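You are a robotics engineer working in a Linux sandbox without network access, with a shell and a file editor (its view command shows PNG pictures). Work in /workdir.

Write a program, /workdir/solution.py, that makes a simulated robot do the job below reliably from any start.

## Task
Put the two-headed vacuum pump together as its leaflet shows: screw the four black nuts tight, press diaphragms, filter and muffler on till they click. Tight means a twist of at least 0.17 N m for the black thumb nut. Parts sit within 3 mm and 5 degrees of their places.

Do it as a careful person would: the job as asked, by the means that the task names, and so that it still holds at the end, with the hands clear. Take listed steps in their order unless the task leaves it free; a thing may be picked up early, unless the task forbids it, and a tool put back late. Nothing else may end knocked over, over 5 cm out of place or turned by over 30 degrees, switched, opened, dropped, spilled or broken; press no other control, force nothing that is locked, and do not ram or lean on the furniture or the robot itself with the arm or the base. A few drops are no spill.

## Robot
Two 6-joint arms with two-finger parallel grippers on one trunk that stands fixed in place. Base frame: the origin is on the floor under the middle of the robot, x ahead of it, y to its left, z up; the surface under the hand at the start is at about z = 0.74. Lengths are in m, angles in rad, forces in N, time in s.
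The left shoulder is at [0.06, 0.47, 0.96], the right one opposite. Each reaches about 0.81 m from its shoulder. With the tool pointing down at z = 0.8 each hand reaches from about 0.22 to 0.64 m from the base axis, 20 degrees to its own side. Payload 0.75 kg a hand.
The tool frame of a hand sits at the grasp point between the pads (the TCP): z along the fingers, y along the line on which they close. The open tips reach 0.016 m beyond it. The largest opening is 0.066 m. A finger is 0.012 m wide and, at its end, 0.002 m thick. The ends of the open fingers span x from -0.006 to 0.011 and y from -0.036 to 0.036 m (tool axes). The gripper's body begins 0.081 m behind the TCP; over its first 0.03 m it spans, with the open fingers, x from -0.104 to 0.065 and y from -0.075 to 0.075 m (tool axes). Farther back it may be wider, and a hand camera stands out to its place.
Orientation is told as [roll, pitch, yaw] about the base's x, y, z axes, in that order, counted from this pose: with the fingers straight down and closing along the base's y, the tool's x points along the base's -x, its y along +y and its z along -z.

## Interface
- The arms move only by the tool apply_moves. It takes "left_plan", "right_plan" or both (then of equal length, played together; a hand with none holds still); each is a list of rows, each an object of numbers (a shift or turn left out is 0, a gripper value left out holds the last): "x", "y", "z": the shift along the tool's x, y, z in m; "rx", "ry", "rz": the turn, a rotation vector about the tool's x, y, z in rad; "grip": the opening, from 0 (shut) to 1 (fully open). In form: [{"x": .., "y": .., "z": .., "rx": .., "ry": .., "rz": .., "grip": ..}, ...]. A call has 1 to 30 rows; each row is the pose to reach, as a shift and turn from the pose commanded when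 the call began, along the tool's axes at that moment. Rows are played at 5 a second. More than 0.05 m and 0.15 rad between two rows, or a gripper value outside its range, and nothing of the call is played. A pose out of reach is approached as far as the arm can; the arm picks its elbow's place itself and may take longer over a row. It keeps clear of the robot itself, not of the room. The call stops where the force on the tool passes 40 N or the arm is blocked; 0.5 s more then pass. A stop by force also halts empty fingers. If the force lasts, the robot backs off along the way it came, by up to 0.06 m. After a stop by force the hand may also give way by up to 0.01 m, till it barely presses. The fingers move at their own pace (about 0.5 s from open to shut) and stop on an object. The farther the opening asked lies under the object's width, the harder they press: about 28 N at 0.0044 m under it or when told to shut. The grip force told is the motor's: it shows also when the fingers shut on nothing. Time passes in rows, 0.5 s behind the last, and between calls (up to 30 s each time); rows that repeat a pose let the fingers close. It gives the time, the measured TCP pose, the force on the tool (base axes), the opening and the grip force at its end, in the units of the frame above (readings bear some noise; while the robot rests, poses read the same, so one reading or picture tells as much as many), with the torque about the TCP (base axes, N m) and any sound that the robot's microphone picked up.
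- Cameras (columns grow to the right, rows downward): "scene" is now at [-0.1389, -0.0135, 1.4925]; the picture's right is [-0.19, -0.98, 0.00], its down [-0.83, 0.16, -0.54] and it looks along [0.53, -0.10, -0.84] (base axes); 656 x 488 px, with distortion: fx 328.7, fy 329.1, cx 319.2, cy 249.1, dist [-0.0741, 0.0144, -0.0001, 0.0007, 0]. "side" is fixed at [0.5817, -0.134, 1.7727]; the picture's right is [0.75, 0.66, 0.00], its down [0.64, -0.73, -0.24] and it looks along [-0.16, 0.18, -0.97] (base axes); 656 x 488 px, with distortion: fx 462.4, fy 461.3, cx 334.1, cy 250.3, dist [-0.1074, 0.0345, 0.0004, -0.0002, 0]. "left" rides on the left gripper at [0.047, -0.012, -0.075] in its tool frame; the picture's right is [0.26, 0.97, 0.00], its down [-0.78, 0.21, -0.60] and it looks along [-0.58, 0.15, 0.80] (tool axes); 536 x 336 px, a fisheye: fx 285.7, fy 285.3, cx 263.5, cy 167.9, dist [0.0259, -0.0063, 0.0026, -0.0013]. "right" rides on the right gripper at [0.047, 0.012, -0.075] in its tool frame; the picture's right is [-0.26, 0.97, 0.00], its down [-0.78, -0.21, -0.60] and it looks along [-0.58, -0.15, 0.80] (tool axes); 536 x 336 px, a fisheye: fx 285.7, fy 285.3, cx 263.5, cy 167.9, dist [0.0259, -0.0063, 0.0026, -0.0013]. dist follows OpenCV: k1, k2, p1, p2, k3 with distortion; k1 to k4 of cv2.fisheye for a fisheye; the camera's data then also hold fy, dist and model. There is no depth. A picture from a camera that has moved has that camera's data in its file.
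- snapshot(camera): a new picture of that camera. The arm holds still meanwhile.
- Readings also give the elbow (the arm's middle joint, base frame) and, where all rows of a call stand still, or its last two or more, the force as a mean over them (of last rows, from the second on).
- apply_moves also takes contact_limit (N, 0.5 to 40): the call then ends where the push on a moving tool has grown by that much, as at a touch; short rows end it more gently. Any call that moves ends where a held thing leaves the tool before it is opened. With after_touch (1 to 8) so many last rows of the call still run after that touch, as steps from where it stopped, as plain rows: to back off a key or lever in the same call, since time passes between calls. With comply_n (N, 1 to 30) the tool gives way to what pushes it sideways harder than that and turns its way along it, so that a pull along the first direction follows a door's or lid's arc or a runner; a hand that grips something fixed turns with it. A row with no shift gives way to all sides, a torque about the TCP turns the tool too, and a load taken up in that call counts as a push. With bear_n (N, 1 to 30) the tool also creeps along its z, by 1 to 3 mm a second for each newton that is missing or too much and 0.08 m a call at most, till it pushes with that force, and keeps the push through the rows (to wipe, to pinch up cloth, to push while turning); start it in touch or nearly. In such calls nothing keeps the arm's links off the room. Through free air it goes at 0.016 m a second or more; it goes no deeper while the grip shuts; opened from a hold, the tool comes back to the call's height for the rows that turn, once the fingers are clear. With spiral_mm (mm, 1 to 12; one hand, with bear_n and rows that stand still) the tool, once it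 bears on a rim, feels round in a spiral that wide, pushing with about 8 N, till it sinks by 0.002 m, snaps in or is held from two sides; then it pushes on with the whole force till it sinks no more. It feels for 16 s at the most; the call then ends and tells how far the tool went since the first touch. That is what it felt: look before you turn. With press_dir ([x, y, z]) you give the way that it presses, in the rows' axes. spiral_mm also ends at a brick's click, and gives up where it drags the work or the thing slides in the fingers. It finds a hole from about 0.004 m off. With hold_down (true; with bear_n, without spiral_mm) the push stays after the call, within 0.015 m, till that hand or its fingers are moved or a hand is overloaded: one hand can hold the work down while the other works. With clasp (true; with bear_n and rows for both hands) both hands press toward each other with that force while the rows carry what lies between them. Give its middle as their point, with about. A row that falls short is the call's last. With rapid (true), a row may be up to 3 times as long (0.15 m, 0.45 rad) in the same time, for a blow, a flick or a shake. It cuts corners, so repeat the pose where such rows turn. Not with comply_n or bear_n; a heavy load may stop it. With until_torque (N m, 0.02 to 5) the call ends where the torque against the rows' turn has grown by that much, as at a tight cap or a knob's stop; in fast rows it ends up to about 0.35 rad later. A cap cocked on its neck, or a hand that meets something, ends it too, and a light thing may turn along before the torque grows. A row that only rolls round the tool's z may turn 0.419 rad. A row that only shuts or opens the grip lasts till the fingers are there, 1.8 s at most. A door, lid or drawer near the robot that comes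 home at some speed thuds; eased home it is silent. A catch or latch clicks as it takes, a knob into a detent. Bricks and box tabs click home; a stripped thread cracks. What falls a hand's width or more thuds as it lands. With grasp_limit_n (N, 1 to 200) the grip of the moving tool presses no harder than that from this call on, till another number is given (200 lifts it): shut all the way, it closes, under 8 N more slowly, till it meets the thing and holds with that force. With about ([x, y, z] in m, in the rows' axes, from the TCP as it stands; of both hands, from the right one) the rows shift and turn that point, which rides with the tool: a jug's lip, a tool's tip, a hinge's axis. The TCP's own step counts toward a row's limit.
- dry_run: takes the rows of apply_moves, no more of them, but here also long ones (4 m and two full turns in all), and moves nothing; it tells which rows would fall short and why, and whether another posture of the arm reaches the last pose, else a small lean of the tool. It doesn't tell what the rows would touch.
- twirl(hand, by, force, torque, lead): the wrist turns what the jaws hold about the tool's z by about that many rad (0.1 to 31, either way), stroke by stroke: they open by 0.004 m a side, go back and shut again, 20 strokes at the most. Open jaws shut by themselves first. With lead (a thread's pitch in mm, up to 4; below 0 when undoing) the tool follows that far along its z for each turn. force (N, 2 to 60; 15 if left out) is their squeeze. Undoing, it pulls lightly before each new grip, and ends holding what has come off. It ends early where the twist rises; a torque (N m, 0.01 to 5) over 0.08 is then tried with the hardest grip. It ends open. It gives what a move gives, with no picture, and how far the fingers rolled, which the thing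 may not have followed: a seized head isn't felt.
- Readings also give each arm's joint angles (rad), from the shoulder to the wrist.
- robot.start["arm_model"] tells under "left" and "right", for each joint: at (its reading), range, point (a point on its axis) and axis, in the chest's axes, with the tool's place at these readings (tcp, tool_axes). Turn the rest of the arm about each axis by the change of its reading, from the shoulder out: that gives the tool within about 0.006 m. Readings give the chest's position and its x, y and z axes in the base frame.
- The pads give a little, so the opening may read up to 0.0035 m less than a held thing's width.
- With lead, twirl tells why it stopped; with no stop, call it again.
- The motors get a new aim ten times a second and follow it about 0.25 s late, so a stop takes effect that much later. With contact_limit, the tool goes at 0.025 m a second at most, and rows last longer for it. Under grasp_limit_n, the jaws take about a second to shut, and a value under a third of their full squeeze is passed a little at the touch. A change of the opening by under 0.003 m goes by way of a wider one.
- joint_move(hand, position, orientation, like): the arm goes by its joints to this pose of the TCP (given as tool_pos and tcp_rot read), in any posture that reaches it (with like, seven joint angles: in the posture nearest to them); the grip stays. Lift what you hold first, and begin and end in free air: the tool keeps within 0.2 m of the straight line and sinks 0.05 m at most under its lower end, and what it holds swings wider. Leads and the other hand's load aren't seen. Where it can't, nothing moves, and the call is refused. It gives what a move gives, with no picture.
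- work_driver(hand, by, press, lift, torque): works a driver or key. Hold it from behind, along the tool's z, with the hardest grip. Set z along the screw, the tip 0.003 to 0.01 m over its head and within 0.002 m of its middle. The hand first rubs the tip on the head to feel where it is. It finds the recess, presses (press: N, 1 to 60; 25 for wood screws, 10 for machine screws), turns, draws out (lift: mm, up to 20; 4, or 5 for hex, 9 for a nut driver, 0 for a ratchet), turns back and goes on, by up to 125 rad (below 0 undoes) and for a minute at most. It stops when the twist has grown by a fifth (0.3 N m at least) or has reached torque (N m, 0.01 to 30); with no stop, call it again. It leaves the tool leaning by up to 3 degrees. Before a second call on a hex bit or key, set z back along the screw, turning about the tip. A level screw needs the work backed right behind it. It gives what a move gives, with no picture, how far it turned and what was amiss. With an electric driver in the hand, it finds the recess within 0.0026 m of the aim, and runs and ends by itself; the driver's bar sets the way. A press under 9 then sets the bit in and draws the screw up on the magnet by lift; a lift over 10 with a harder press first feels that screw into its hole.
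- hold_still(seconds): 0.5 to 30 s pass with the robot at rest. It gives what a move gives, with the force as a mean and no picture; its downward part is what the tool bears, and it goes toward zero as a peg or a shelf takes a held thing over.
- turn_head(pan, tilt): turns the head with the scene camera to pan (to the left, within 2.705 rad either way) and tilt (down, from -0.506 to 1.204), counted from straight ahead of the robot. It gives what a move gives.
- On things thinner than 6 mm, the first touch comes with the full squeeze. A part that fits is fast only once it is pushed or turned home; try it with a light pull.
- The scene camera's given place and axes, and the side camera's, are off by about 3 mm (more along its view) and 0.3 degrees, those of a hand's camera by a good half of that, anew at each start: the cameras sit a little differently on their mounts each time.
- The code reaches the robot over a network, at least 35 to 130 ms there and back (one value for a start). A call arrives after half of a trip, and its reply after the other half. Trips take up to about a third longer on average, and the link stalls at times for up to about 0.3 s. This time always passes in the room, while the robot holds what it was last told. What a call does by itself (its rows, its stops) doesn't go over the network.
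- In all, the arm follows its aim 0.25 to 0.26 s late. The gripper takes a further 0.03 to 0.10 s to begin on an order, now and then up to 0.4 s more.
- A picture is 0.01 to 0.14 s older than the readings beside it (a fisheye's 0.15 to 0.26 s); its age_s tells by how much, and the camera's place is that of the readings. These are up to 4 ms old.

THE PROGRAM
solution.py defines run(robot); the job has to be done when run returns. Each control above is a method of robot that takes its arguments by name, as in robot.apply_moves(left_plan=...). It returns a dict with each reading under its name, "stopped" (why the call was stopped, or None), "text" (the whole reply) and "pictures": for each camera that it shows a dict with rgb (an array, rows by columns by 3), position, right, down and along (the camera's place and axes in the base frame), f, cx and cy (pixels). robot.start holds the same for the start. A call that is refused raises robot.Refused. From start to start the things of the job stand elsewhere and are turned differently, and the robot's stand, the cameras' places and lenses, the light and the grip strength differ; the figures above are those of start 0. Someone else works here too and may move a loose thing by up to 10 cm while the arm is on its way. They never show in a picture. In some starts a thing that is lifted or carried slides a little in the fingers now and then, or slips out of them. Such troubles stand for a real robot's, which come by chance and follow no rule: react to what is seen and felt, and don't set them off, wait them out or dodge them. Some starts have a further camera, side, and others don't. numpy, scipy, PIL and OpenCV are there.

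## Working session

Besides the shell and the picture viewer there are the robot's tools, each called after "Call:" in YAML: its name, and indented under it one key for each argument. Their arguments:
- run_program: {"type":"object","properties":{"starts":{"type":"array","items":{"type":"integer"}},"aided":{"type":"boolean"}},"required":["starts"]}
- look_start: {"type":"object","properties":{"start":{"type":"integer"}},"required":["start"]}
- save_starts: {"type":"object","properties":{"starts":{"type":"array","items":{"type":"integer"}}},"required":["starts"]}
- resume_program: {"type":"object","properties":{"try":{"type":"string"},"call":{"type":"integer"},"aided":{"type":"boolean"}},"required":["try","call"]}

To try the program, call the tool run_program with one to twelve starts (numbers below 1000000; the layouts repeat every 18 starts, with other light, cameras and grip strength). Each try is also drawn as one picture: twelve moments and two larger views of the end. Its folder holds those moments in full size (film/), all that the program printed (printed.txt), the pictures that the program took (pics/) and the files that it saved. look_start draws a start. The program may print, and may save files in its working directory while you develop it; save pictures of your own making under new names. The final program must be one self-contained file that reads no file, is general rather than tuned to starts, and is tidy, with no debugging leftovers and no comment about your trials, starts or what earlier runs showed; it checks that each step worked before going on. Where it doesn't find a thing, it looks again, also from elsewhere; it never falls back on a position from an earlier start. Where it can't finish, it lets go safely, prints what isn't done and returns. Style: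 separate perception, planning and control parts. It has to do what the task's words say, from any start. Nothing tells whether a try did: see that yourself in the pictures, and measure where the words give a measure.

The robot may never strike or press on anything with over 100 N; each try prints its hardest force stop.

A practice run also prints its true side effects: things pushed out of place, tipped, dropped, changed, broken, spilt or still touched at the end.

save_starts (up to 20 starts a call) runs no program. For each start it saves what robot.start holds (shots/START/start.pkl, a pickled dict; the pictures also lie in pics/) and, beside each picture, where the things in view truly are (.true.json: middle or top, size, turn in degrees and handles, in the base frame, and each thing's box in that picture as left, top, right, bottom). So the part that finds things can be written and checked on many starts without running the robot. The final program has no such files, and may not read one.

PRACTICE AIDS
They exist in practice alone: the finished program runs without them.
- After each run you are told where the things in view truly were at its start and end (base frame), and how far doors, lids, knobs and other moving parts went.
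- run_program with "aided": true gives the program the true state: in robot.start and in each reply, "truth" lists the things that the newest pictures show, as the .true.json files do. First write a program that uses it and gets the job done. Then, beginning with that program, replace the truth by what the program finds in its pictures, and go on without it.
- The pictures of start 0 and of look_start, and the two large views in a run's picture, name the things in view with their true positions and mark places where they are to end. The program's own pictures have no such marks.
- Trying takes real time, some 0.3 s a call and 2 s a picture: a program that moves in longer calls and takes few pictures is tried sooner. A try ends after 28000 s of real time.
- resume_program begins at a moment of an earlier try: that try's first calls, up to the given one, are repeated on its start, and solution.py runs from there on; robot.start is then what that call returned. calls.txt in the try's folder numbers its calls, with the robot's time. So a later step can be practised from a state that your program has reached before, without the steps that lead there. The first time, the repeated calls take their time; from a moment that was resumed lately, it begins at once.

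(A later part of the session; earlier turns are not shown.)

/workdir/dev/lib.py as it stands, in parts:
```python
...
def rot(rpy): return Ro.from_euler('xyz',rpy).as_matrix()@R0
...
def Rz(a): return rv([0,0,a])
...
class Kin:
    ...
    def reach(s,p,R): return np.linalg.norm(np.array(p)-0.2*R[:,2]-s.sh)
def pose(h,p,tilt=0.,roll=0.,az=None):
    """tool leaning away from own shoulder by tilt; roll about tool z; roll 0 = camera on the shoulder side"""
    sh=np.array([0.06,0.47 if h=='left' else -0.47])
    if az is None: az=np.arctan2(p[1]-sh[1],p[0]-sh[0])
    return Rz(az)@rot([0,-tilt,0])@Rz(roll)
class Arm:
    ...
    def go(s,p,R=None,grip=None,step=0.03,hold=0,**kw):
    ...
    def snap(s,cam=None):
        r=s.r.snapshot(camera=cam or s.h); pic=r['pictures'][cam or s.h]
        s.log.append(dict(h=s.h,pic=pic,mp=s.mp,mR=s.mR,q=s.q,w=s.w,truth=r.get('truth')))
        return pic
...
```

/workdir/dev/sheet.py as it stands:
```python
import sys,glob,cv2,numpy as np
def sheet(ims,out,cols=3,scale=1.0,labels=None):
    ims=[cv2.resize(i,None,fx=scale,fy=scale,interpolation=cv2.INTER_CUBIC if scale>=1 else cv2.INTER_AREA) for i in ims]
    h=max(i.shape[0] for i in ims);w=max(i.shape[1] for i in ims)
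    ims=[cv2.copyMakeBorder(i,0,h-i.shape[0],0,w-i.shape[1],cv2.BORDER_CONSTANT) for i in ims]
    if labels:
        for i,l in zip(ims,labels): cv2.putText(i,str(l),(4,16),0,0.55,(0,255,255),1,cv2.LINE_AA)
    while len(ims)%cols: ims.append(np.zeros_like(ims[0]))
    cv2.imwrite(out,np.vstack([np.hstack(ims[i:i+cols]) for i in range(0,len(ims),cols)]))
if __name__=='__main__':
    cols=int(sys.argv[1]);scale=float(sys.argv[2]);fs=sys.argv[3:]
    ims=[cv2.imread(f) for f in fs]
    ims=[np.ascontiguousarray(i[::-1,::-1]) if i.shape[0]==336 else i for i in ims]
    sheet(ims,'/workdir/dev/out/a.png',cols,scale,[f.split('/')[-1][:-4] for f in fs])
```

```bash
cd /workdir; sed -n '/STEPS/,$p' runs/004_start0/printed.txt | head -44 | tr -s ' ' | cut -c1-130; python3 dev/sheet.py 3 1.2 $(ls runs/004_start0/pics/*left.png | tail -n +2) $(ls runs/004_start0/pics/*right.png | tail -n +2 | sed -n '1p')
```

```text
STEPS
d [ 0. 0. -2.] moved [ 0.4 0.1 -0.5] dq [ 0. 0. 2. 0. -7. 0.] lag [ 5. -16. 7. -10. -7. 12.] F [17.1 -0.7 1.2]
d [ 0. 0. -2.] moved [ 0.6 0.1 -0.6] dq [ 0. 0. 3. 0. -5. 0.] lag [ 5. -15. 7. -10. -7. 12.] F [17. -0.6 2.2]
d [ 0. 0. -2.] moved [ 0.1 0. -1.4] dq [ 0. 0. 5. 0. -7. 0.] lag [ 5. -13. 6. -10. -6. 12.] F [16.5 -0.2 1.7]
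d [ 0. 0. -2.] moved [-0.1 0.1 -0.6] dq [ 0. 0. 4. 0. -5. 0.] lag [ 5. -11. 6. -10. -6. 12.] F [14.5 1. 1.2]
d [0. 0. 0.] moved [-0.1 0.1 -0.1] dq [0. 0. 0. 0. 0. 0.] lag [ 5. -11. 6. -10. -6. 12.] F [13.7 -0.6 1.4]
d [0. 0. 0.] moved [-0.1 0.1 -0.1] dq [0. 0. 0. 0. 0. 0.] lag [ 5. -11. 6. -10. -6. 12.] F [12.4 0.4 0.7]
d [0. 0. 4.] moved [-0.3 0.1 -0.1] dq [0. 0. 0. 0. 2. 0.] lag [ 5. -15. -2. -10. 3. 12.] F [ 5.3 -0.7 -2. ]
d [0. 0. 4.] moved [-1.9 0.4 -0.3] dq [ 0. -2. 0. 0. 12. 0.] lag [ 5. -16. -9. -10. 2. 12.] F [-6.5 0.2 -5.5]
d [0. 0. 4.] moved [-0.4 -0.2 1.9] dq [ 0. 0. -7. 0. 10. 2.] lag [ 5. -19. -10. -10. 3. 9.] F [-5.8 -1. -6.7]
d [0. 0. 4.] moved [0.6 0.1 3.7] dq [ 0. 0. -12. 0. 12. 0.] lag [ 5. -22. -6. -10. 2. 9.] F [-5.5 0.4 -6.2]
d [0. 0. 4.] moved [-0.9 -0.1 0.5] dq [ 0. 0. -2. 0. 9. 0.] lag [ 5. -25. -12. -10. 4. 9.] F [-2.8 -1.1 -7.1]
d [0. 0. 4.] moved [0.5 0.1 3.5] dq [ 0. -2. -12. 0. 12. 0.] lag [ 5. -26. -9. -10. 3. 9.] F [-1.3 0.1 -6.8]
d [0. 0. 4.] moved [-0.4 0.2 1.9] dq [ 0. 0. -5. 2. 11. 0.] lag [ 5. -28. -13. -12. 4. 9.] F [-1.3 -0. -8.2]
d [0. 0. 4.] moved [-0.1 -0.1 2.4] dq [ 0. 0. -9. 0. 12. 0.] lag [ 5. -30. -13. -12. 3. 9.] F [ 0.4 -0.4 -7.3]
d [0. 0. 4.] moved [-0.2 0. 2.3] dq [ 0. -1. -7. 0. 9. 0.] lag [ 5. -32. -16. -12. 6. 9.] F [ 1.8 0.4 -8.8]
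d [0. 0. 0.] moved [ 0.2 -0.1 0.8] dq [ 0. 0. -2. 0. 0. 0.] lag [ 5. -32. -14. -12. 6. 9.] F [ 2.3 -0.3 -7.6]
d [ 0. 0. -4.] moved [1.1 0.1 0.8] dq [ 0. 0. 0. 0. -4. 0.] lag [ 5. -29. -4. -12. -2. 9.] F [18.8 -0.2 -0.3]
d [ 0. 0. -4.] moved [ 0.9 -0.3 -0.6] dq [ 0. 0. 5. 0. -12. 0.] lag [ 5. -27. 0. -12. -1. 9.] F [22.7 0.3 0.9]
d [ 0. 0. -4.] moved [ 0.3 0.3 -1.5] dq [ 0. -2. 6. 0. -9. 0.] lag [ 5. -23. 3. -12. -4. 9.] F [22.5 -0.4 0.3]
d [ 0. 0. -4.] moved [-0.1 -0. -2.4] dq [ 0. 0. 10. 0. -12. 0.] lag [ 5. -20. 2. -12. -3. 9.] F [21.1 -0.7 0.8]
d [ 0. 0. -4.] moved [ 0.7 -0. -0.6] dq [ 0. 0. 4. 0. -9. 0.] lag [ 5. -17. 6. -12. -5. 9.] F [18.9 -0. 1.3]
d [ 0. 0. -4.] moved [ 0. 0. -2.3] dq [ 2. 0. 8. 0. -12. 0.] lag [ 3. -14. 6. -12. -4. 9.] F [17.3 0. 2.3]
d [ 0. 0. -4.] moved [-0.7 0.1 -3.3] dq [ 0. 0. 12. 0. -10. 0.] lag [ 3. -11. 2. -12. -5. 10.] F [15.9 -1.2 1.6]
d [ 0. 0. -4.] moved [ 0.6 -0.1 -2.5] dq [ 0. 0. 9. 0. -14. 0.] lag [ 3. -8. 0. -12. -2. 10.] F [15.2 -0.3 2. ]
d [ 0. 0. -4.] moved [ 0.2 0.2 -1.4] dq [ 0. 0. 5. 0. -11. 0.] lag [ 3. -4. 3. -12. -2. 10.] F [12.2 -0.7 2.9]
d [0. 1. 0.] moved [-0.4 0.1 -0.7] dq [0. 0. 4. 0. 0. 0.] lag [ 5. -4. -1. -13. -2. 12.] F [12.4 -0.7 2.5]
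d [0. 1. 0.] moved [ 0. 0.9 -0.2] dq [ 1. 0. 0. 0. -1. 1.] lag [ 5. -4. -1. -14. -1. 13.] F [ 5.4 -0.4 0.6]
d [0. 1. 0.] moved [-0.1 1.7 0.1] dq [ 2. 0. 0. -2. 0. 4.] lag [ 5. -4. -1. -13. -1. 11.] F [ 7. -1.7 1.5]
d [0. 1. 0.] moved [-0.1 0.7 -0.3] dq [2. 0. 0. 0. 0. 2.] lag [ 5. -4. -2. -14. -1. 12.] F [-3.7 -1. -0.2]
d [0. 1. 0.] moved [0.1 0.6 0.1] dq [ 2. 0. 0. -1. 0. 1.] lag [ 5. -4. -2. -14. -1. 13.] F [-3.1 -1.3 0. ]
d [0. 1. 0.] moved [0.1 1.7 0. ] dq [1. 0. 0. 0. 0. 2.] lag [ 6. -4. -2. -15. -1. 13.] F [ 6.1 -0.8 1.2]
d [0. 1. 0.] moved [-0.1 0.7 0. ] dq [ 2. 0. 0. -2. 0. 2.] lag [ 6. -4. -2. -14. -1. 14.] F [-3.2 -0.3 -1.2]
d [-0. -1. -0.] moved [ 0.2 -0. 0.1] dq [0. 0. 0. 0. 0. 0.] lag [ 4. -4. -2. -13. -1. 11.] F [-3. -0.7 0.1]
d [-0. -1. -0.] moved [ 0.1 -0.1 0.1] dq [0. 0. 0. 0. 0. 0.] lag [ 2. -4. -2. -12. -1. 9.] F [-1.6 0.2 -1.1]
d [-0. -1. -0.] moved [0. 0. 0.] dq [0. 0. 0. 0. 0. 0.] lag [ 0. -4. -2. -11. -1. 7.] F [-1.5 -0. -0.2]
d [-0. -1. -0.] moved [-0.2 -1. 0. ] dq [-2. 0. 0. 0. 0. 0.] lag [ 0. -4. -1. -10. -1. 4.] F [-0.6 0.8 -0.3]
d [-0. -1. -0.] moved [ 0.1 -0.8 0.1] dq [-1. 0. 0. 0. 0. -4.] lag [-1. -4. -1. -9. -1. 6.] F [-0.9 1.1 -0.6]
d [-0. -1. -0.] moved [ 0.2 -1.2 -0.2] dq [-2. 0. 0. 2. 0. -1.] lag [ -0. -4. -1. -10. -1. 5.] F [-1.7 0.9 -0.2]
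d [-0. -1. -0.] moved [-0.2 -1.2 0.2] dq [-2. 0. 0. 1. 0. -2.] lag [ -0. -4. -1. -10. -1. 5.] F [-2.4 -0.2 0. ]
d [ 1. -0. 0.] moved [-0.1 -0.4 0.1] dq [-2. 0. 0. 0. 0. -2.] lag [ 2. 0. -9. -10. 3. 7.] F [-14.6 1.2 -2.8]
d [ 1. -0. 0.] moved [0.8 0. 1.7] dq [ 0. 0. -5. 0. 3. 0.] lag [ 2. 4. -12. -10. 3. 7.] F [-17.8 0.6 -2.3]
d [ 1. -0. 0.] moved [ 1. -0.2 2. ] dq [ 0. 0. -7. 0. 4. 0.] lag [ 2. 9. -13. -10. 3. 7.] F [-20. -0.5 -2.4]
d [ 1. -0. 0.] moved [1.5 0.1 2.9] dq [ 0. 0. -7. 0. 3. 0.] lag [ 2. 13. -14. -10. 4. 6.] F [-21.8 0.1 -0.8]
```

View /workdir/dev/out/a.png

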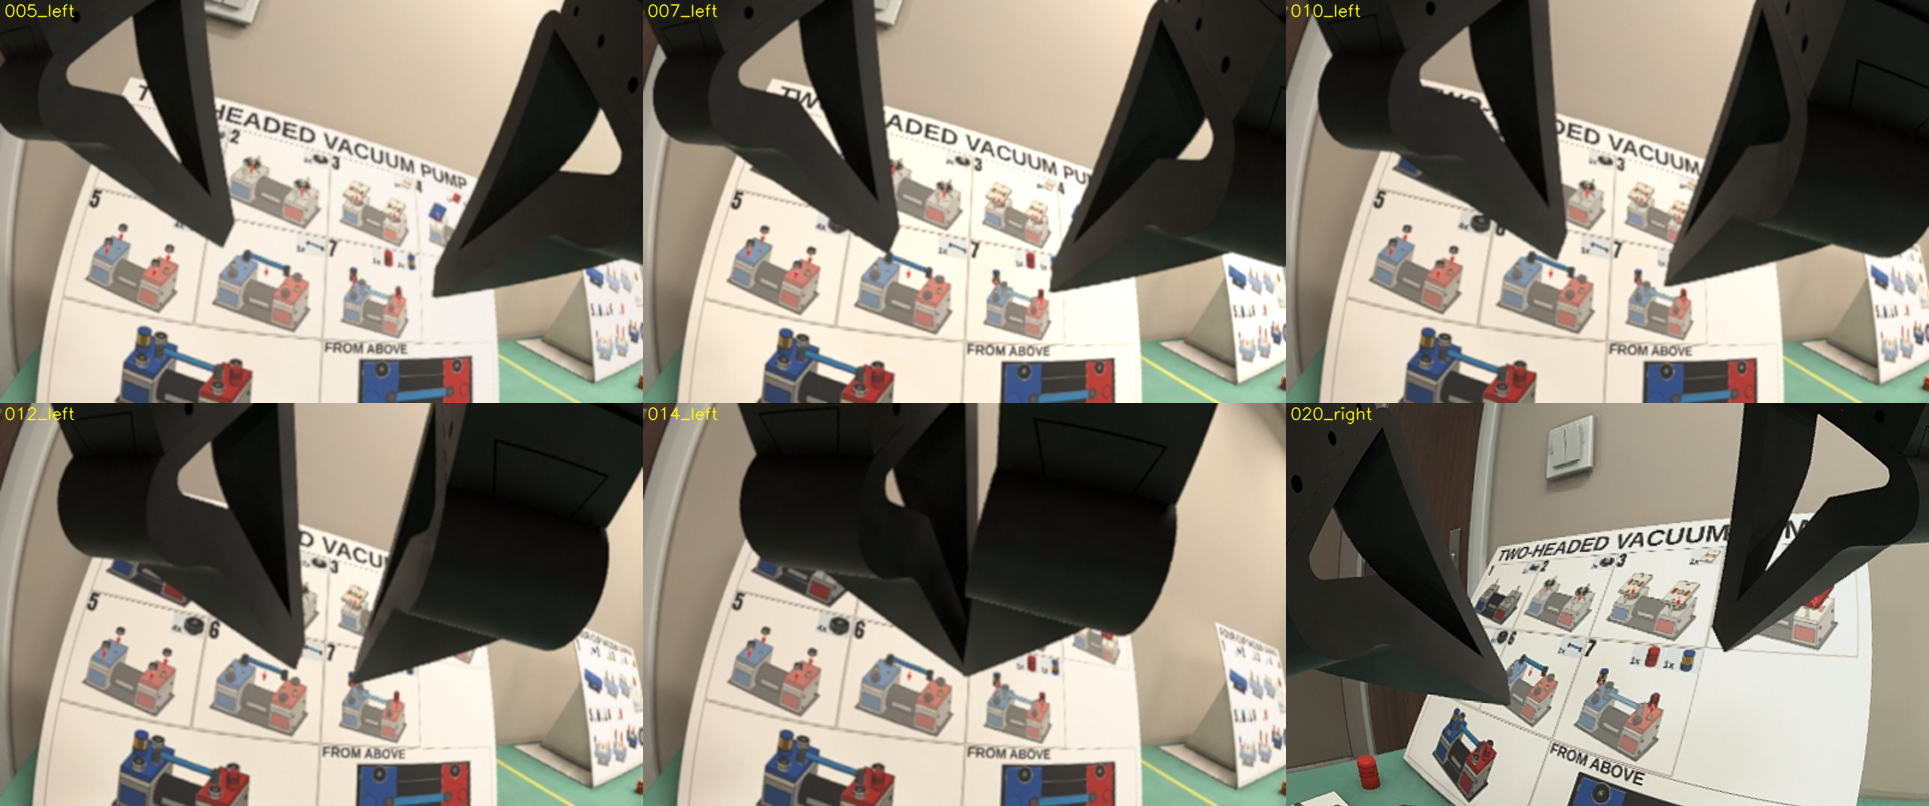

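```bash
cd /workdir
cat > solution.py <<'EOF'
import sys; sys.path.insert(0,'/workdir/dev')
from lib import *
def run(robot):
    log=[]
    L=Arm(robot,'left',log);Rr=Arm(robot,'right',log)
    Rr.go([0.42,-0.12,0.95],rot([0,0,0]))
    L.go([0.42,0.10,1.06],Rz(-np.pi/2)@rot([0,-0.9,0]),grip=1);L.snap()
    Rr.go(Rr.p,rot([0,0,-1.57]));L.snap()
    Rr.go(Rr.p,rot([0,0,-0.8]),grip=0.36);L.snap()
    Rr.go(Rr.p,rot([0,0,0]),grip=0);L.snap()
    Rr.go(Rr.p,rot([0,0,1.57]),grip=0.36);L.snap()
    Rr.go([0.30,-0.33,1.0],rot([0,0,0]),grip=1)
    L.go([0.3,0.33,1.0],rot([0,0,0]))
    for A,views in ((L,[([0.40,0.23,0.86],0,0),([0.41,0.23,0.80],0.3,-0.5),([0.46,0.28,0.79],0.3,0.8),([0.53,0.19,0.85],0,0),([0.62,0.23,0.80],0.45,0),([0.64,0.16,0.78],0.55,0),([0.47,0.08,0.90],0.0,0),([0.50,0.07,0.88],0.15,-0.6),([0.43,0.04,0.86],0.2,-0.8),([0.40,0.03,0.88],0.0,-0.8),([0.38,0.0,0.80],0.1,-0.8),([0.3,0.33,1.0],0,0.5)]),
                    (Rr,[([0.46,-0.28,0.86],0,0),([0.48,-0.30,0.79],0.3,0),([0.63,-0.23,0.80],0.45,0),([0.50,-0.13,0.91],0.,0),([0.50,-0.11,0.88],0.0,0.6),([0.46,-0.06,0.90],0.1,0.7),([0.39,-0.05,0.80],0.2,0.8),([0.36,-0.03,0.88],0.0,0.8),([0.35,-0.12,0.78],0.3,0)])):
        for p,t,r in views:
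            R=pose(A.h,p,t,r)
            if A.k.reach(p,R)>0.6: print('skip',p,A.k.reach(p,R)); continue
            if A.p[2]<0.87:
                A.go(A.p+[-0.01,0,0.90-A.p[2]])
            if p[2]<0.87: A.go([p[0]-0.01,p[1],0.90],R)
            A.go(p,R,hold=2); A.snap()
    pickle.dump(log,open('log.pkl','wb'))
EOF
```

```text
(no output)
```

Call:
run_program:
  starts: [0]
  aided: true

```text
start 0: the program ran to its end; ended at 101 s after 80 calls; force stops 0; side effects: none; picture: runs/005_start0/film.png
truly, at the start (base frame, m): valve plate middle [0.576, 0.18, 0.745], turned -80.0 degrees; blue pump head middle [0.501, -0.281, 0.752], turned -69.0 degrees; valve plate middle [0.539, -0.185, 0.745], turned -87.0 degrees; red pump head middle [0.451, 0.224, 0.752], turned -92.0 degrees; link pipe middle [0.443, -0.018, 0.753], turned -90.0 degrees; pump diaphragm middle [0.668, 0.145, 0.747], turned -90.0 degrees; black thumb nut middle [0.367, 0.07, 0.747], turned -114.0 degrees; black thumb nut middle [0.449, 0.145, 0.747], turned -57.0 degrees; pump diaphragm middle [0.662, -0.094, 0.747], turned -116.0 degrees; black thumb nut middle [0.361, -0.104, 0.747], turned -77.0 degrees; black thumb nut middle [0.425, -0.155, 0.747], turned -90.0 degrees; inlet filter middle [0.649, -0.21, 0.76], turned -104.0 degrees; exhaust muffler middle [0.664, 0.228, 0.755], turned -58.0 degrees; pump drive middle [0.54, -0.025, 0.79], turned -90.0 degrees
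truly, at the end (base frame, m): valve plate middle [0.576, 0.18, 0.745], turned -80.0 degrees; blue pump head middle [0.501, -0.281, 0.752], turned -69.0 degrees; valve plate middle [0.539, -0.185, 0.745], turned -87.0 degrees; red pump head middle [0.357, 0.211, 0.752], turned -92.0 degrees; link pipe middle [0.443, -0.018, 0.753], turned -90.0 degrees; pump diaphragm middle [0.668, 0.145, 0.747], turned -90.0 degrees; black thumb nut middle [0.367, 0.07, 0.747], turned -114.0 degrees; black thumb nut middle [0.449, 0.145, 0.747], turned -57.0 degrees; pump diaphragm middle [0.662, -0.094, 0.747], turned -116.0 degrees; black thumb nut middle [0.361, -0.104, 0.747], turned -77.0 degrees; black thumb nut middle [0.425, -0.155, 0.747], turned -90.0 degrees; inlet filter middle [0.649, -0.21, 0.76], turned -104.0 degrees; exhaust muffler middle [0.664, 0.228, 0.755], turned -58.0 degrees; pump drive middle [0.54, -0.025, 0.79], turned -90.0 degrees; cup stem middle [0.56, -0.445, 0.769], turned 90.0 degrees; cup stem middle [0.6, -0.445, 0.769], turned 90.0 degrees
 deg [1.8 1.  0.2] F [ 14.5 -21.4  -1.7] w 0.0661 None 63.5 []
left cmd [0.38 0.   0.8 ] err mm [ 1.5 -2.3  6.4] deg [-0.3 -0.5  0. ] F [ 1.7 -2.3  5.1] w 0.0661 None 65.2 []
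left cmd [0.37 0.   0.9 ] err mm [ -0.2   3.1 -22.3] deg [2.  1.1 0.2] F [ 1.2  0.3 -7. ] w 0.0661 None 66.8 []
left cmd [0.3  0.33 1.  ] err mm [ 0.6 -1.7 -3.1] deg [-0.4  0.4  0.2] F [ 8.9 -8.   1.6] w 0.0661 None 70.2 []
right cmd [ 0.45 -0.28  0.9 ] err mm [-4.3  1.4  3.1] deg [ 0.6  0.1 -0.5] F [-12.3  -5.7   0.2] w 0.0657 None 72.3 []
right cmd [ 0.46 -0.28  0.86] err mm [-0.6  2.2  5.9] deg [ 0.8 -0.2  0.1] F [-2.5 -1.2  3.8] w 0.0657 None 73.7 []
right cmd [ 0.45 -0.28  0.9 ] err mm [ -2.8  -2.4 -13.3] deg [-0.1  1.7  0.2] F [ 3.6  0.4 -7.4] w 0.0657 None 74.8 []
right cmd [ 0.47 -0.3   0.9 ] err mm [ -2.6   1.5 -10. ] deg [0.2 1.7 0.1] F [13.7  6.7 -3.6] w 0.0657 None 76.0 []
right cmd [ 0.48 -0.3   0.79] err mm [0.8 5.2 6.5] deg [ 1.  -0.4 -0.1] F [-0.7  0.7  5.6] w 0.0657 None 77.8 []
right cmd [ 0.47 -0.3   0.9 ] err mm [ -4.7  -1.1 -14.2] deg [ 0.2  1.8 -0.2] F [ 0.7 -0.4 -7.7] w 0.0657 None 79.3 []
right cmd [ 0.62 -0.23  0.9 ] err mm [-2.7 -0.5  3.3] deg [ 0.8  0.3 -0.1] F [-17.2  -7.8  -1.1] w 0.0657 None 81.1 []
right cmd [ 0.63 -0.23  0.8 ] err mm [-2.1  3.9  5. ] deg [ 0.6  0.3 -0.1] F [-10.4  -3.2   4.5] w 0.0657 None 82.9 []
right cmd [ 0.62 -0.23  0.9 ] err mm [ -4.7  -1.3 -24.3] deg [-0.3  2.6 -0.2] F [ 0.5 -0.2 -7.7] w 0.0657 None 84.4 []
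right cmd [ 0.5  -0.13  0.91] err mm [ 0.  -1.3  4.3] deg [ 0.6 -0.4 -0.2] F [-19.  -16.4  -3.1] w 0.0657 None 86.6 []
right cmd [ 0.5  -0.11  0.88] err mm [0.  0.  5.2] deg [0.4 0.  0. ] F [-8.5 -7.2  2.1] w 0.0657 None 88.7 []
right cmd [ 0.46 -0.06  0.9 ] err mm [ -0.8  -2.5 -18.1] deg [-0.9  1.5  0.1] F [22.5 20.3 -0.2] w 0.0657 None 90.4 []
right cmd [ 0.38 -0.05  0.9 ] err mm [  0.3  -0.8 -12.6] deg [-1.3  1.   0.1] F [12.  16.1 -2. ] w 0.0657 None 91.7 []
right cmd [ 0.39 -0.05  0.8 ] err mm [0.9 4.2 9.8] deg [ 0.7 -0.6  0.2] F [0.5 1.6 4.6] w 0.0657 None 93.5 []
right cmd [ 0.38 -0.05  0.9 ] err mm [ -1.2  -3.3 -18. ] deg [-1.5  1.2  0.1] F [ 0.6  0.2 -8.6] w 0.0657 None 95.0 []
right cmd [ 0.36 -0.03  0.88] err mm [ 0.6 -1.1  5.8] deg [ 0.5 -0.4 -0.2] F [-12.5 -17.3  -2.2] w 0.0657 None 96.4 []
right cmd [ 0.34 -0.12  0.9 ] err mm [-1.   0.6 -7.8] deg [-1.   0.8 -0.2] F [ 9.1 13.5 -3.1] w 0.0657 None 98.5 []
right cmd [ 0.35 -0.12  0.78] err mm [1.6 4.6 9.9] deg [ 0.9 -0.8 -0.1] F [0.3 2.2 6. ] w 0.0657 None 100.5 []
```

```bash
cd /workdir; python3 dev/sheet.py 3 1.2 $(ls runs/005_start0/pics/*left.png | tail -n +2 | head -12)
```

```text
(no output)
```

View /workdir/dev/out/a.png

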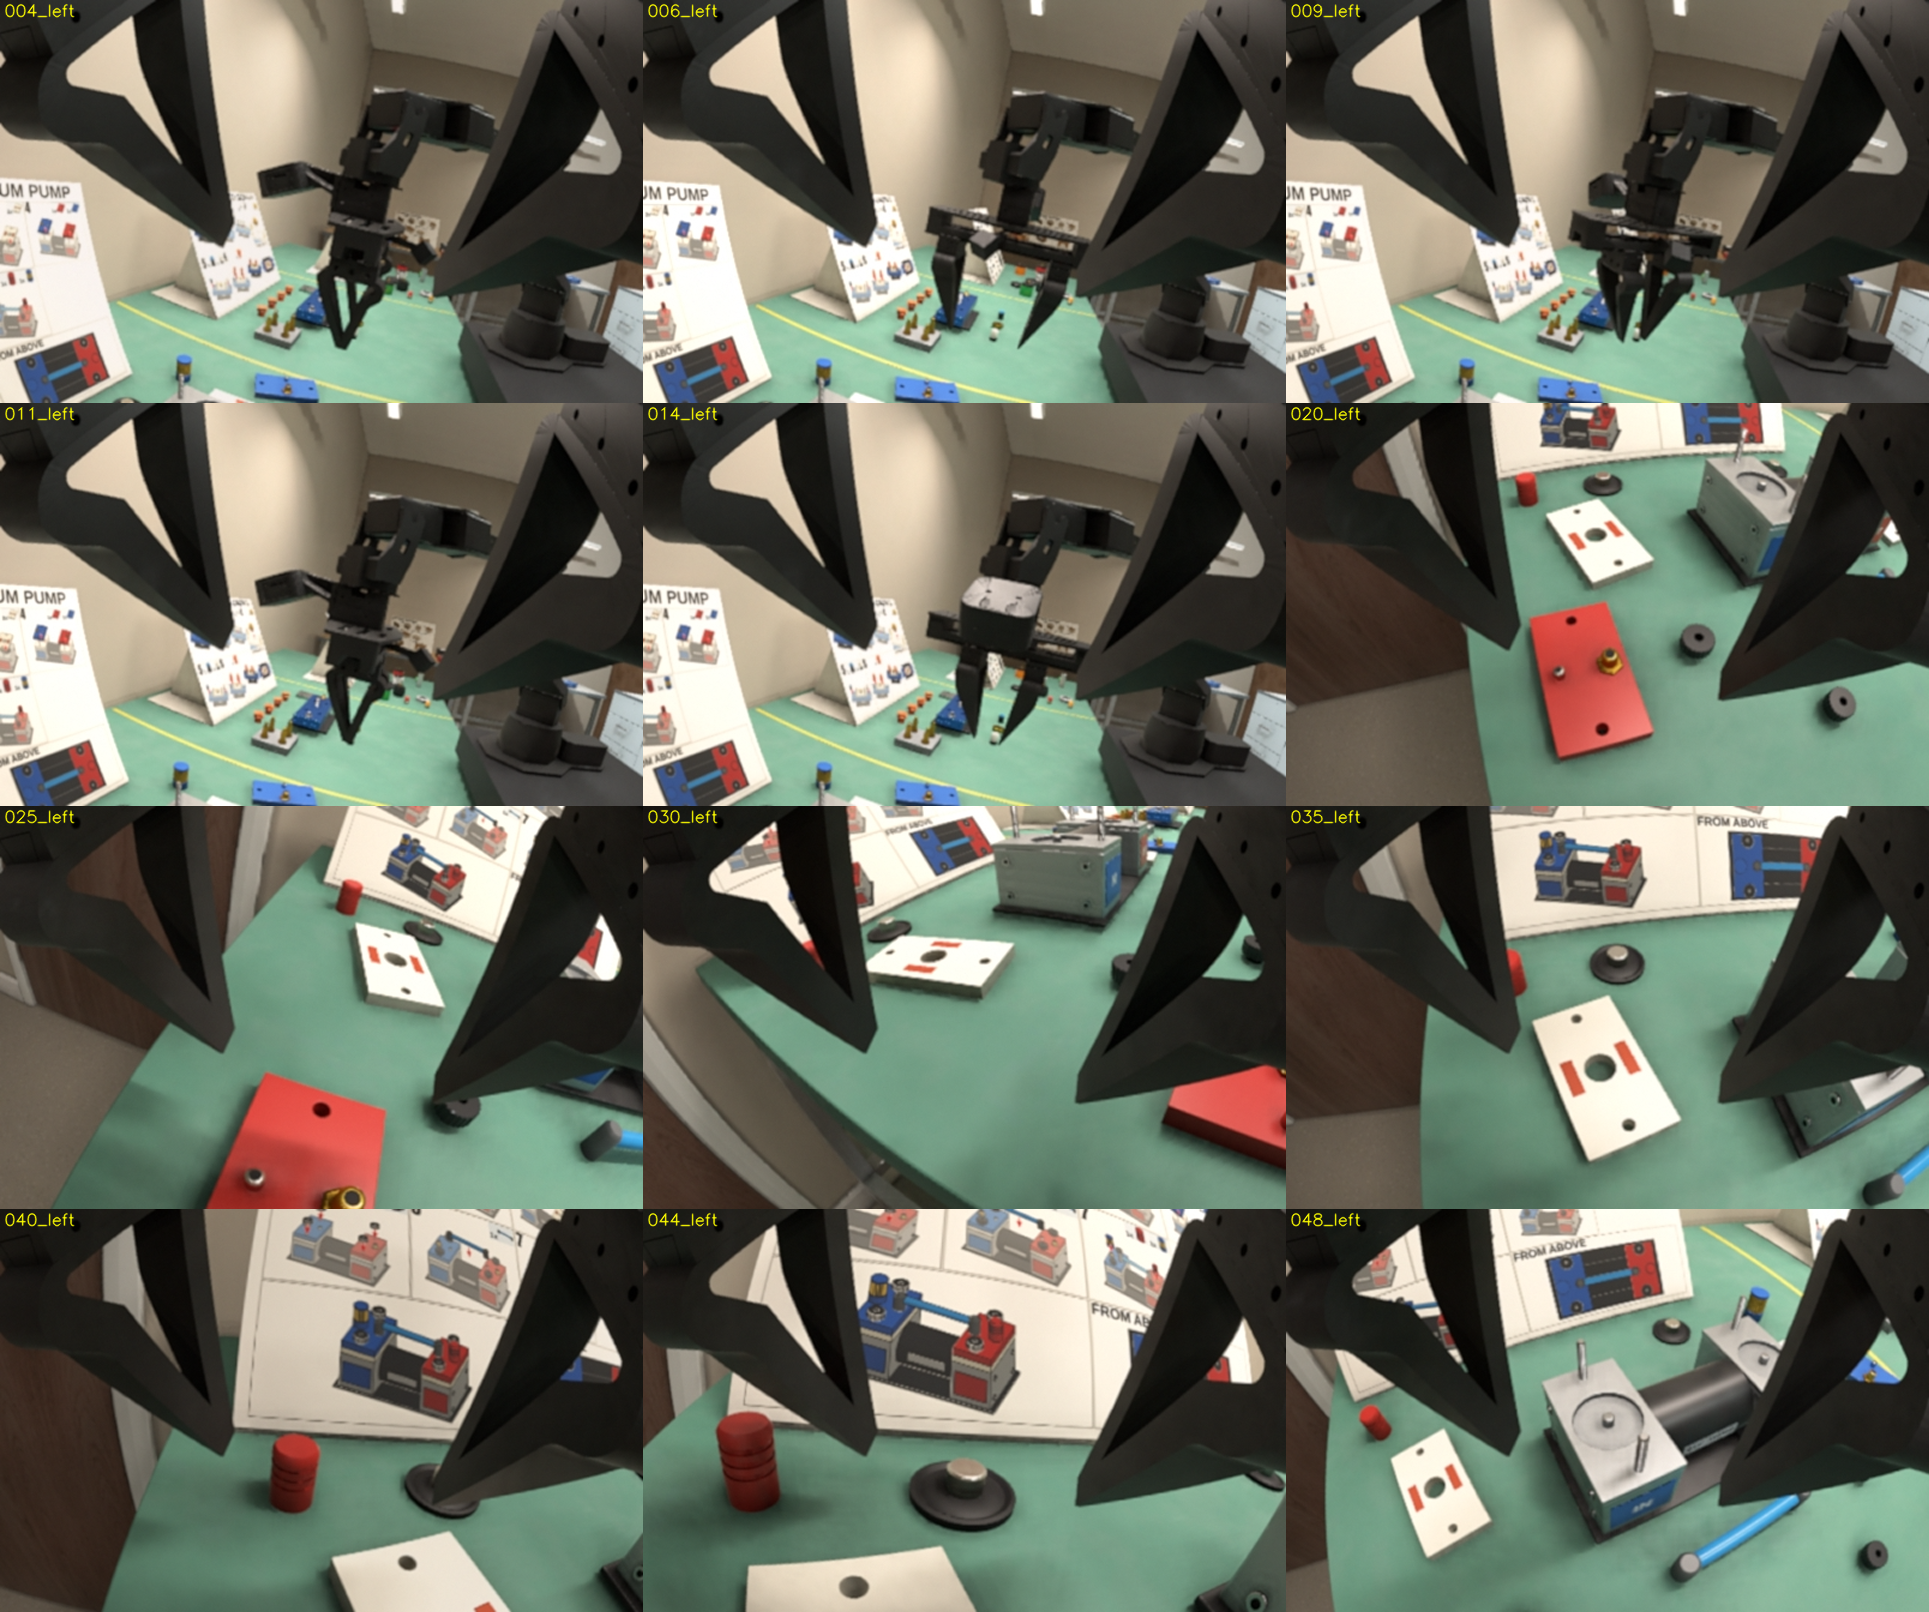

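```bash
cd /workdir; mkdir -p src; cat > src/a_geometry.py <<'EOF'
"""Assembles the two-headed vacuum pump in the order of its leaflet.

The parts are found by fitting their shapes to the pictures. Every fine move is
measured in the hand's own camera, since the arm's readings are too coarse for it.
"""
import cv2
import numpy as np
from scipy.spatial.transform import Rotation

# ======================================================================
# Geometry
# ======================================================================

MM = 0.001
UP = np.array([0.0, 0.0, 1.0])
TOOL_DOWN = np.diag([-1.0, 1.0, -1.0])


def turn(vector):
    """The rotation matrix of a rotation vector."""
    return cv2.Rodrigues(np.array(vector, float))[0]


def turn_vector(matrix):
    return Rotation.from_matrix(matrix).as_rotvec()


def about_z(angle):
    return turn([0.0, 0.0, angle])


def unit(v):
    v = np.asarray(v, float)
    return v / np.maximum(np.linalg.norm(v, axis=-1, keepdims=True), 1e-12)


def wrap(angle, period=2 * np.pi):
    return (angle + period / 2) % period - period / 2


def shortest_turn(a, b):
    """The least rotation that takes direction a to direction b."""
    axis = np.cross(a, b)
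    return turn(unit(axis) * np.arctan2(np.linalg.norm(axis), a @ b))


class Pose:
    """A rigid frame: rotation R and position p."""

    def __init__(self, p=(0, 0, 0), R=None):
        self.p = np.array(p, float)
        self.R = np.eye(3) if R is None else np.array(R, float)

    def __matmul__(self, other):
        return Pose(self.p + self.R @ other.p, self.R @ other.R)

    def __call__(self, points):
        return np.asarray(points, float) @ self.R.T + self.p

    @property
    def inv(self):
        return Pose(-self.R.T @ self.p, self.R.T)

    @property
    def yaw(self):
        return np.arctan2(self.R[1, 0] - self.R[0, 1], self.R[0, 0] + self.R[1, 1])

    @property
    def lean(self):
        return np.arccos(np.clip(self.R[2, 2], -1, 1))

    def shifted(self, shift):
        return Pose(self.p + shift, self.R)

    def moved(self, step):
        """Shifted by step[:3] and turned about its origin by step[3:], in the parent's axes."""
        return Pose(self.p + step[:3], turn(step[3:]) @ self.R)

    def step_to(self, other):
        return np.r_[other.p - self.p, turn_vector(other.R @ self.R.T)]

    def swung(self, centre, vector):
        R = turn(vector)
        return Pose(centre + R @ (self.p - centre), R @ self.R)


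def level(p, yaw=0.0):
    return Pose(p, about_z(yaw))


def orthonormal(matrix):
    u, _, v = np.linalg.svd(matrix)
    return u @ v


class Lens:
    """Maps points in a camera's axes to pixels and back."""

    def __init__(self, picture):
        self.focal = np.array([picture["f"], picture.get("fy", picture["f"])])
        self.centre = np.array([picture["cx"], picture["cy"]])
        self.dist = np.array(picture.get("dist", np.zeros(5)), float)
        self.fisheye = picture.get("model") == "fisheye"
        self.matrix = np.array([[self.focal[0], 0, self.centre[0]], [0, self.focal[1], self.centre[1]], [0, 0, 1]])

    def project(self, points):
        xy, z, k = points[..., :2], points[..., 2:], self.dist
        if self.fisheye:
            r = np.maximum(np.linalg.norm(xy, axis=-1, keepdims=True), 1e-9)
            a = np.minimum(np.arctan2(r, z), 1.5)
            s = a * a
            flat = xy / r * a * (1 + s * (k[0] + s * (k[1] + s * (k[2] + s * k[3]))))
        else:
            flat = np.clip(xy / np.maximum(z, 1e-6), -2, 2)
            x, y = flat[..., :1], flat[..., 1:]
            s = x * x + y * y
            skew = np.concatenate([2 * k[2] * x * y + k[3] * (s + 2 * x * x),
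                                   2 * k[3] * x * y + k[2] * (s + 2 * y * y)], -1)
            flat = flat * (1 + s * (k[0] + s * (k[1] + s * k[4]))) + skew
        return flat * self.focal + self.centre

    def rays(self, pixels):
        pixels = np.asarray(pixels, float)
        undo = cv2.fisheye.undistortPoints if self.fisheye else cv2.undistortPoints
        flat = undo(np.ascontiguousarray(pixels).reshape(-1, 1, 2), self.matrix, self.dist).reshape(pixels.shape)
        return unit(np.concatenate([flat, np.ones_like(flat[..., :1])], -1))


def camera_pose(picture):
    return Pose(picture["position"], orthonormal(np.column_stack([picture[k] for k in ("right", "down", "along")])))

EOF
cat > dev/zoom.py <<'EOF'
import sys,cv2,numpy as np
# zoom file x0 y0 x1 y1 scale  (raw pixel coords, grid labelled)
def zoom(im,x0,y0,x1,y1,s,grid=20,gamma=1):
    c=im[y0:y1,x0:x1]
    if gamma!=1: c=(255*(c/255.)**gamma).astype(np.uint8)
    c=cv2.resize(c,None,fx=s,fy=s,interpolation=cv2.INTER_CUBIC)
    for x in range((x0+grid-1)//grid*grid,x1,grid):
        X=int((x-x0+.5)*s); cv2.putText(c,str(x),(X-10,10),0,0.35,(0,255,255),1)
        for y in range((y0+grid-1)//grid*grid,y1,grid):
            Y=int((y-y0+.5)*s); cv2.circle(c,(X,Y),1,(255,0,255),-1)
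    for y in range((y0+grid-1)//grid*grid,y1,grid):
        cv2.putText(c,str(y),(0,int((y-y0+.5)*s)+4),0,0.35,(0,255,255),1)
    return c
if __name__=='__main__':
    a=sys.argv; cv2.imwrite('/workdir/dev/out/a.png',zoom(cv2.imread(a[1]),*map(int,a[2:7]),gamma=float(a[7]) if len(a)>7 else 1))
EOF
python3 - <<'EOF'
import sys; sys.path.insert(0,'/workdir/dev')
from zoom import *
from sheet import sheet
a=zoom(cv2.imread('/workdir/runs/005_start0/pics/048_left.png'),60,0,360,260,3)
b=zoom(cv2.imread('/workdir/runs/003_start0/pics/081_right.png'),170,140,470,336,3)
sheet([a,b],'/workdir/dev/out/a.png',2)
EOF
```

```text
(no output)
```

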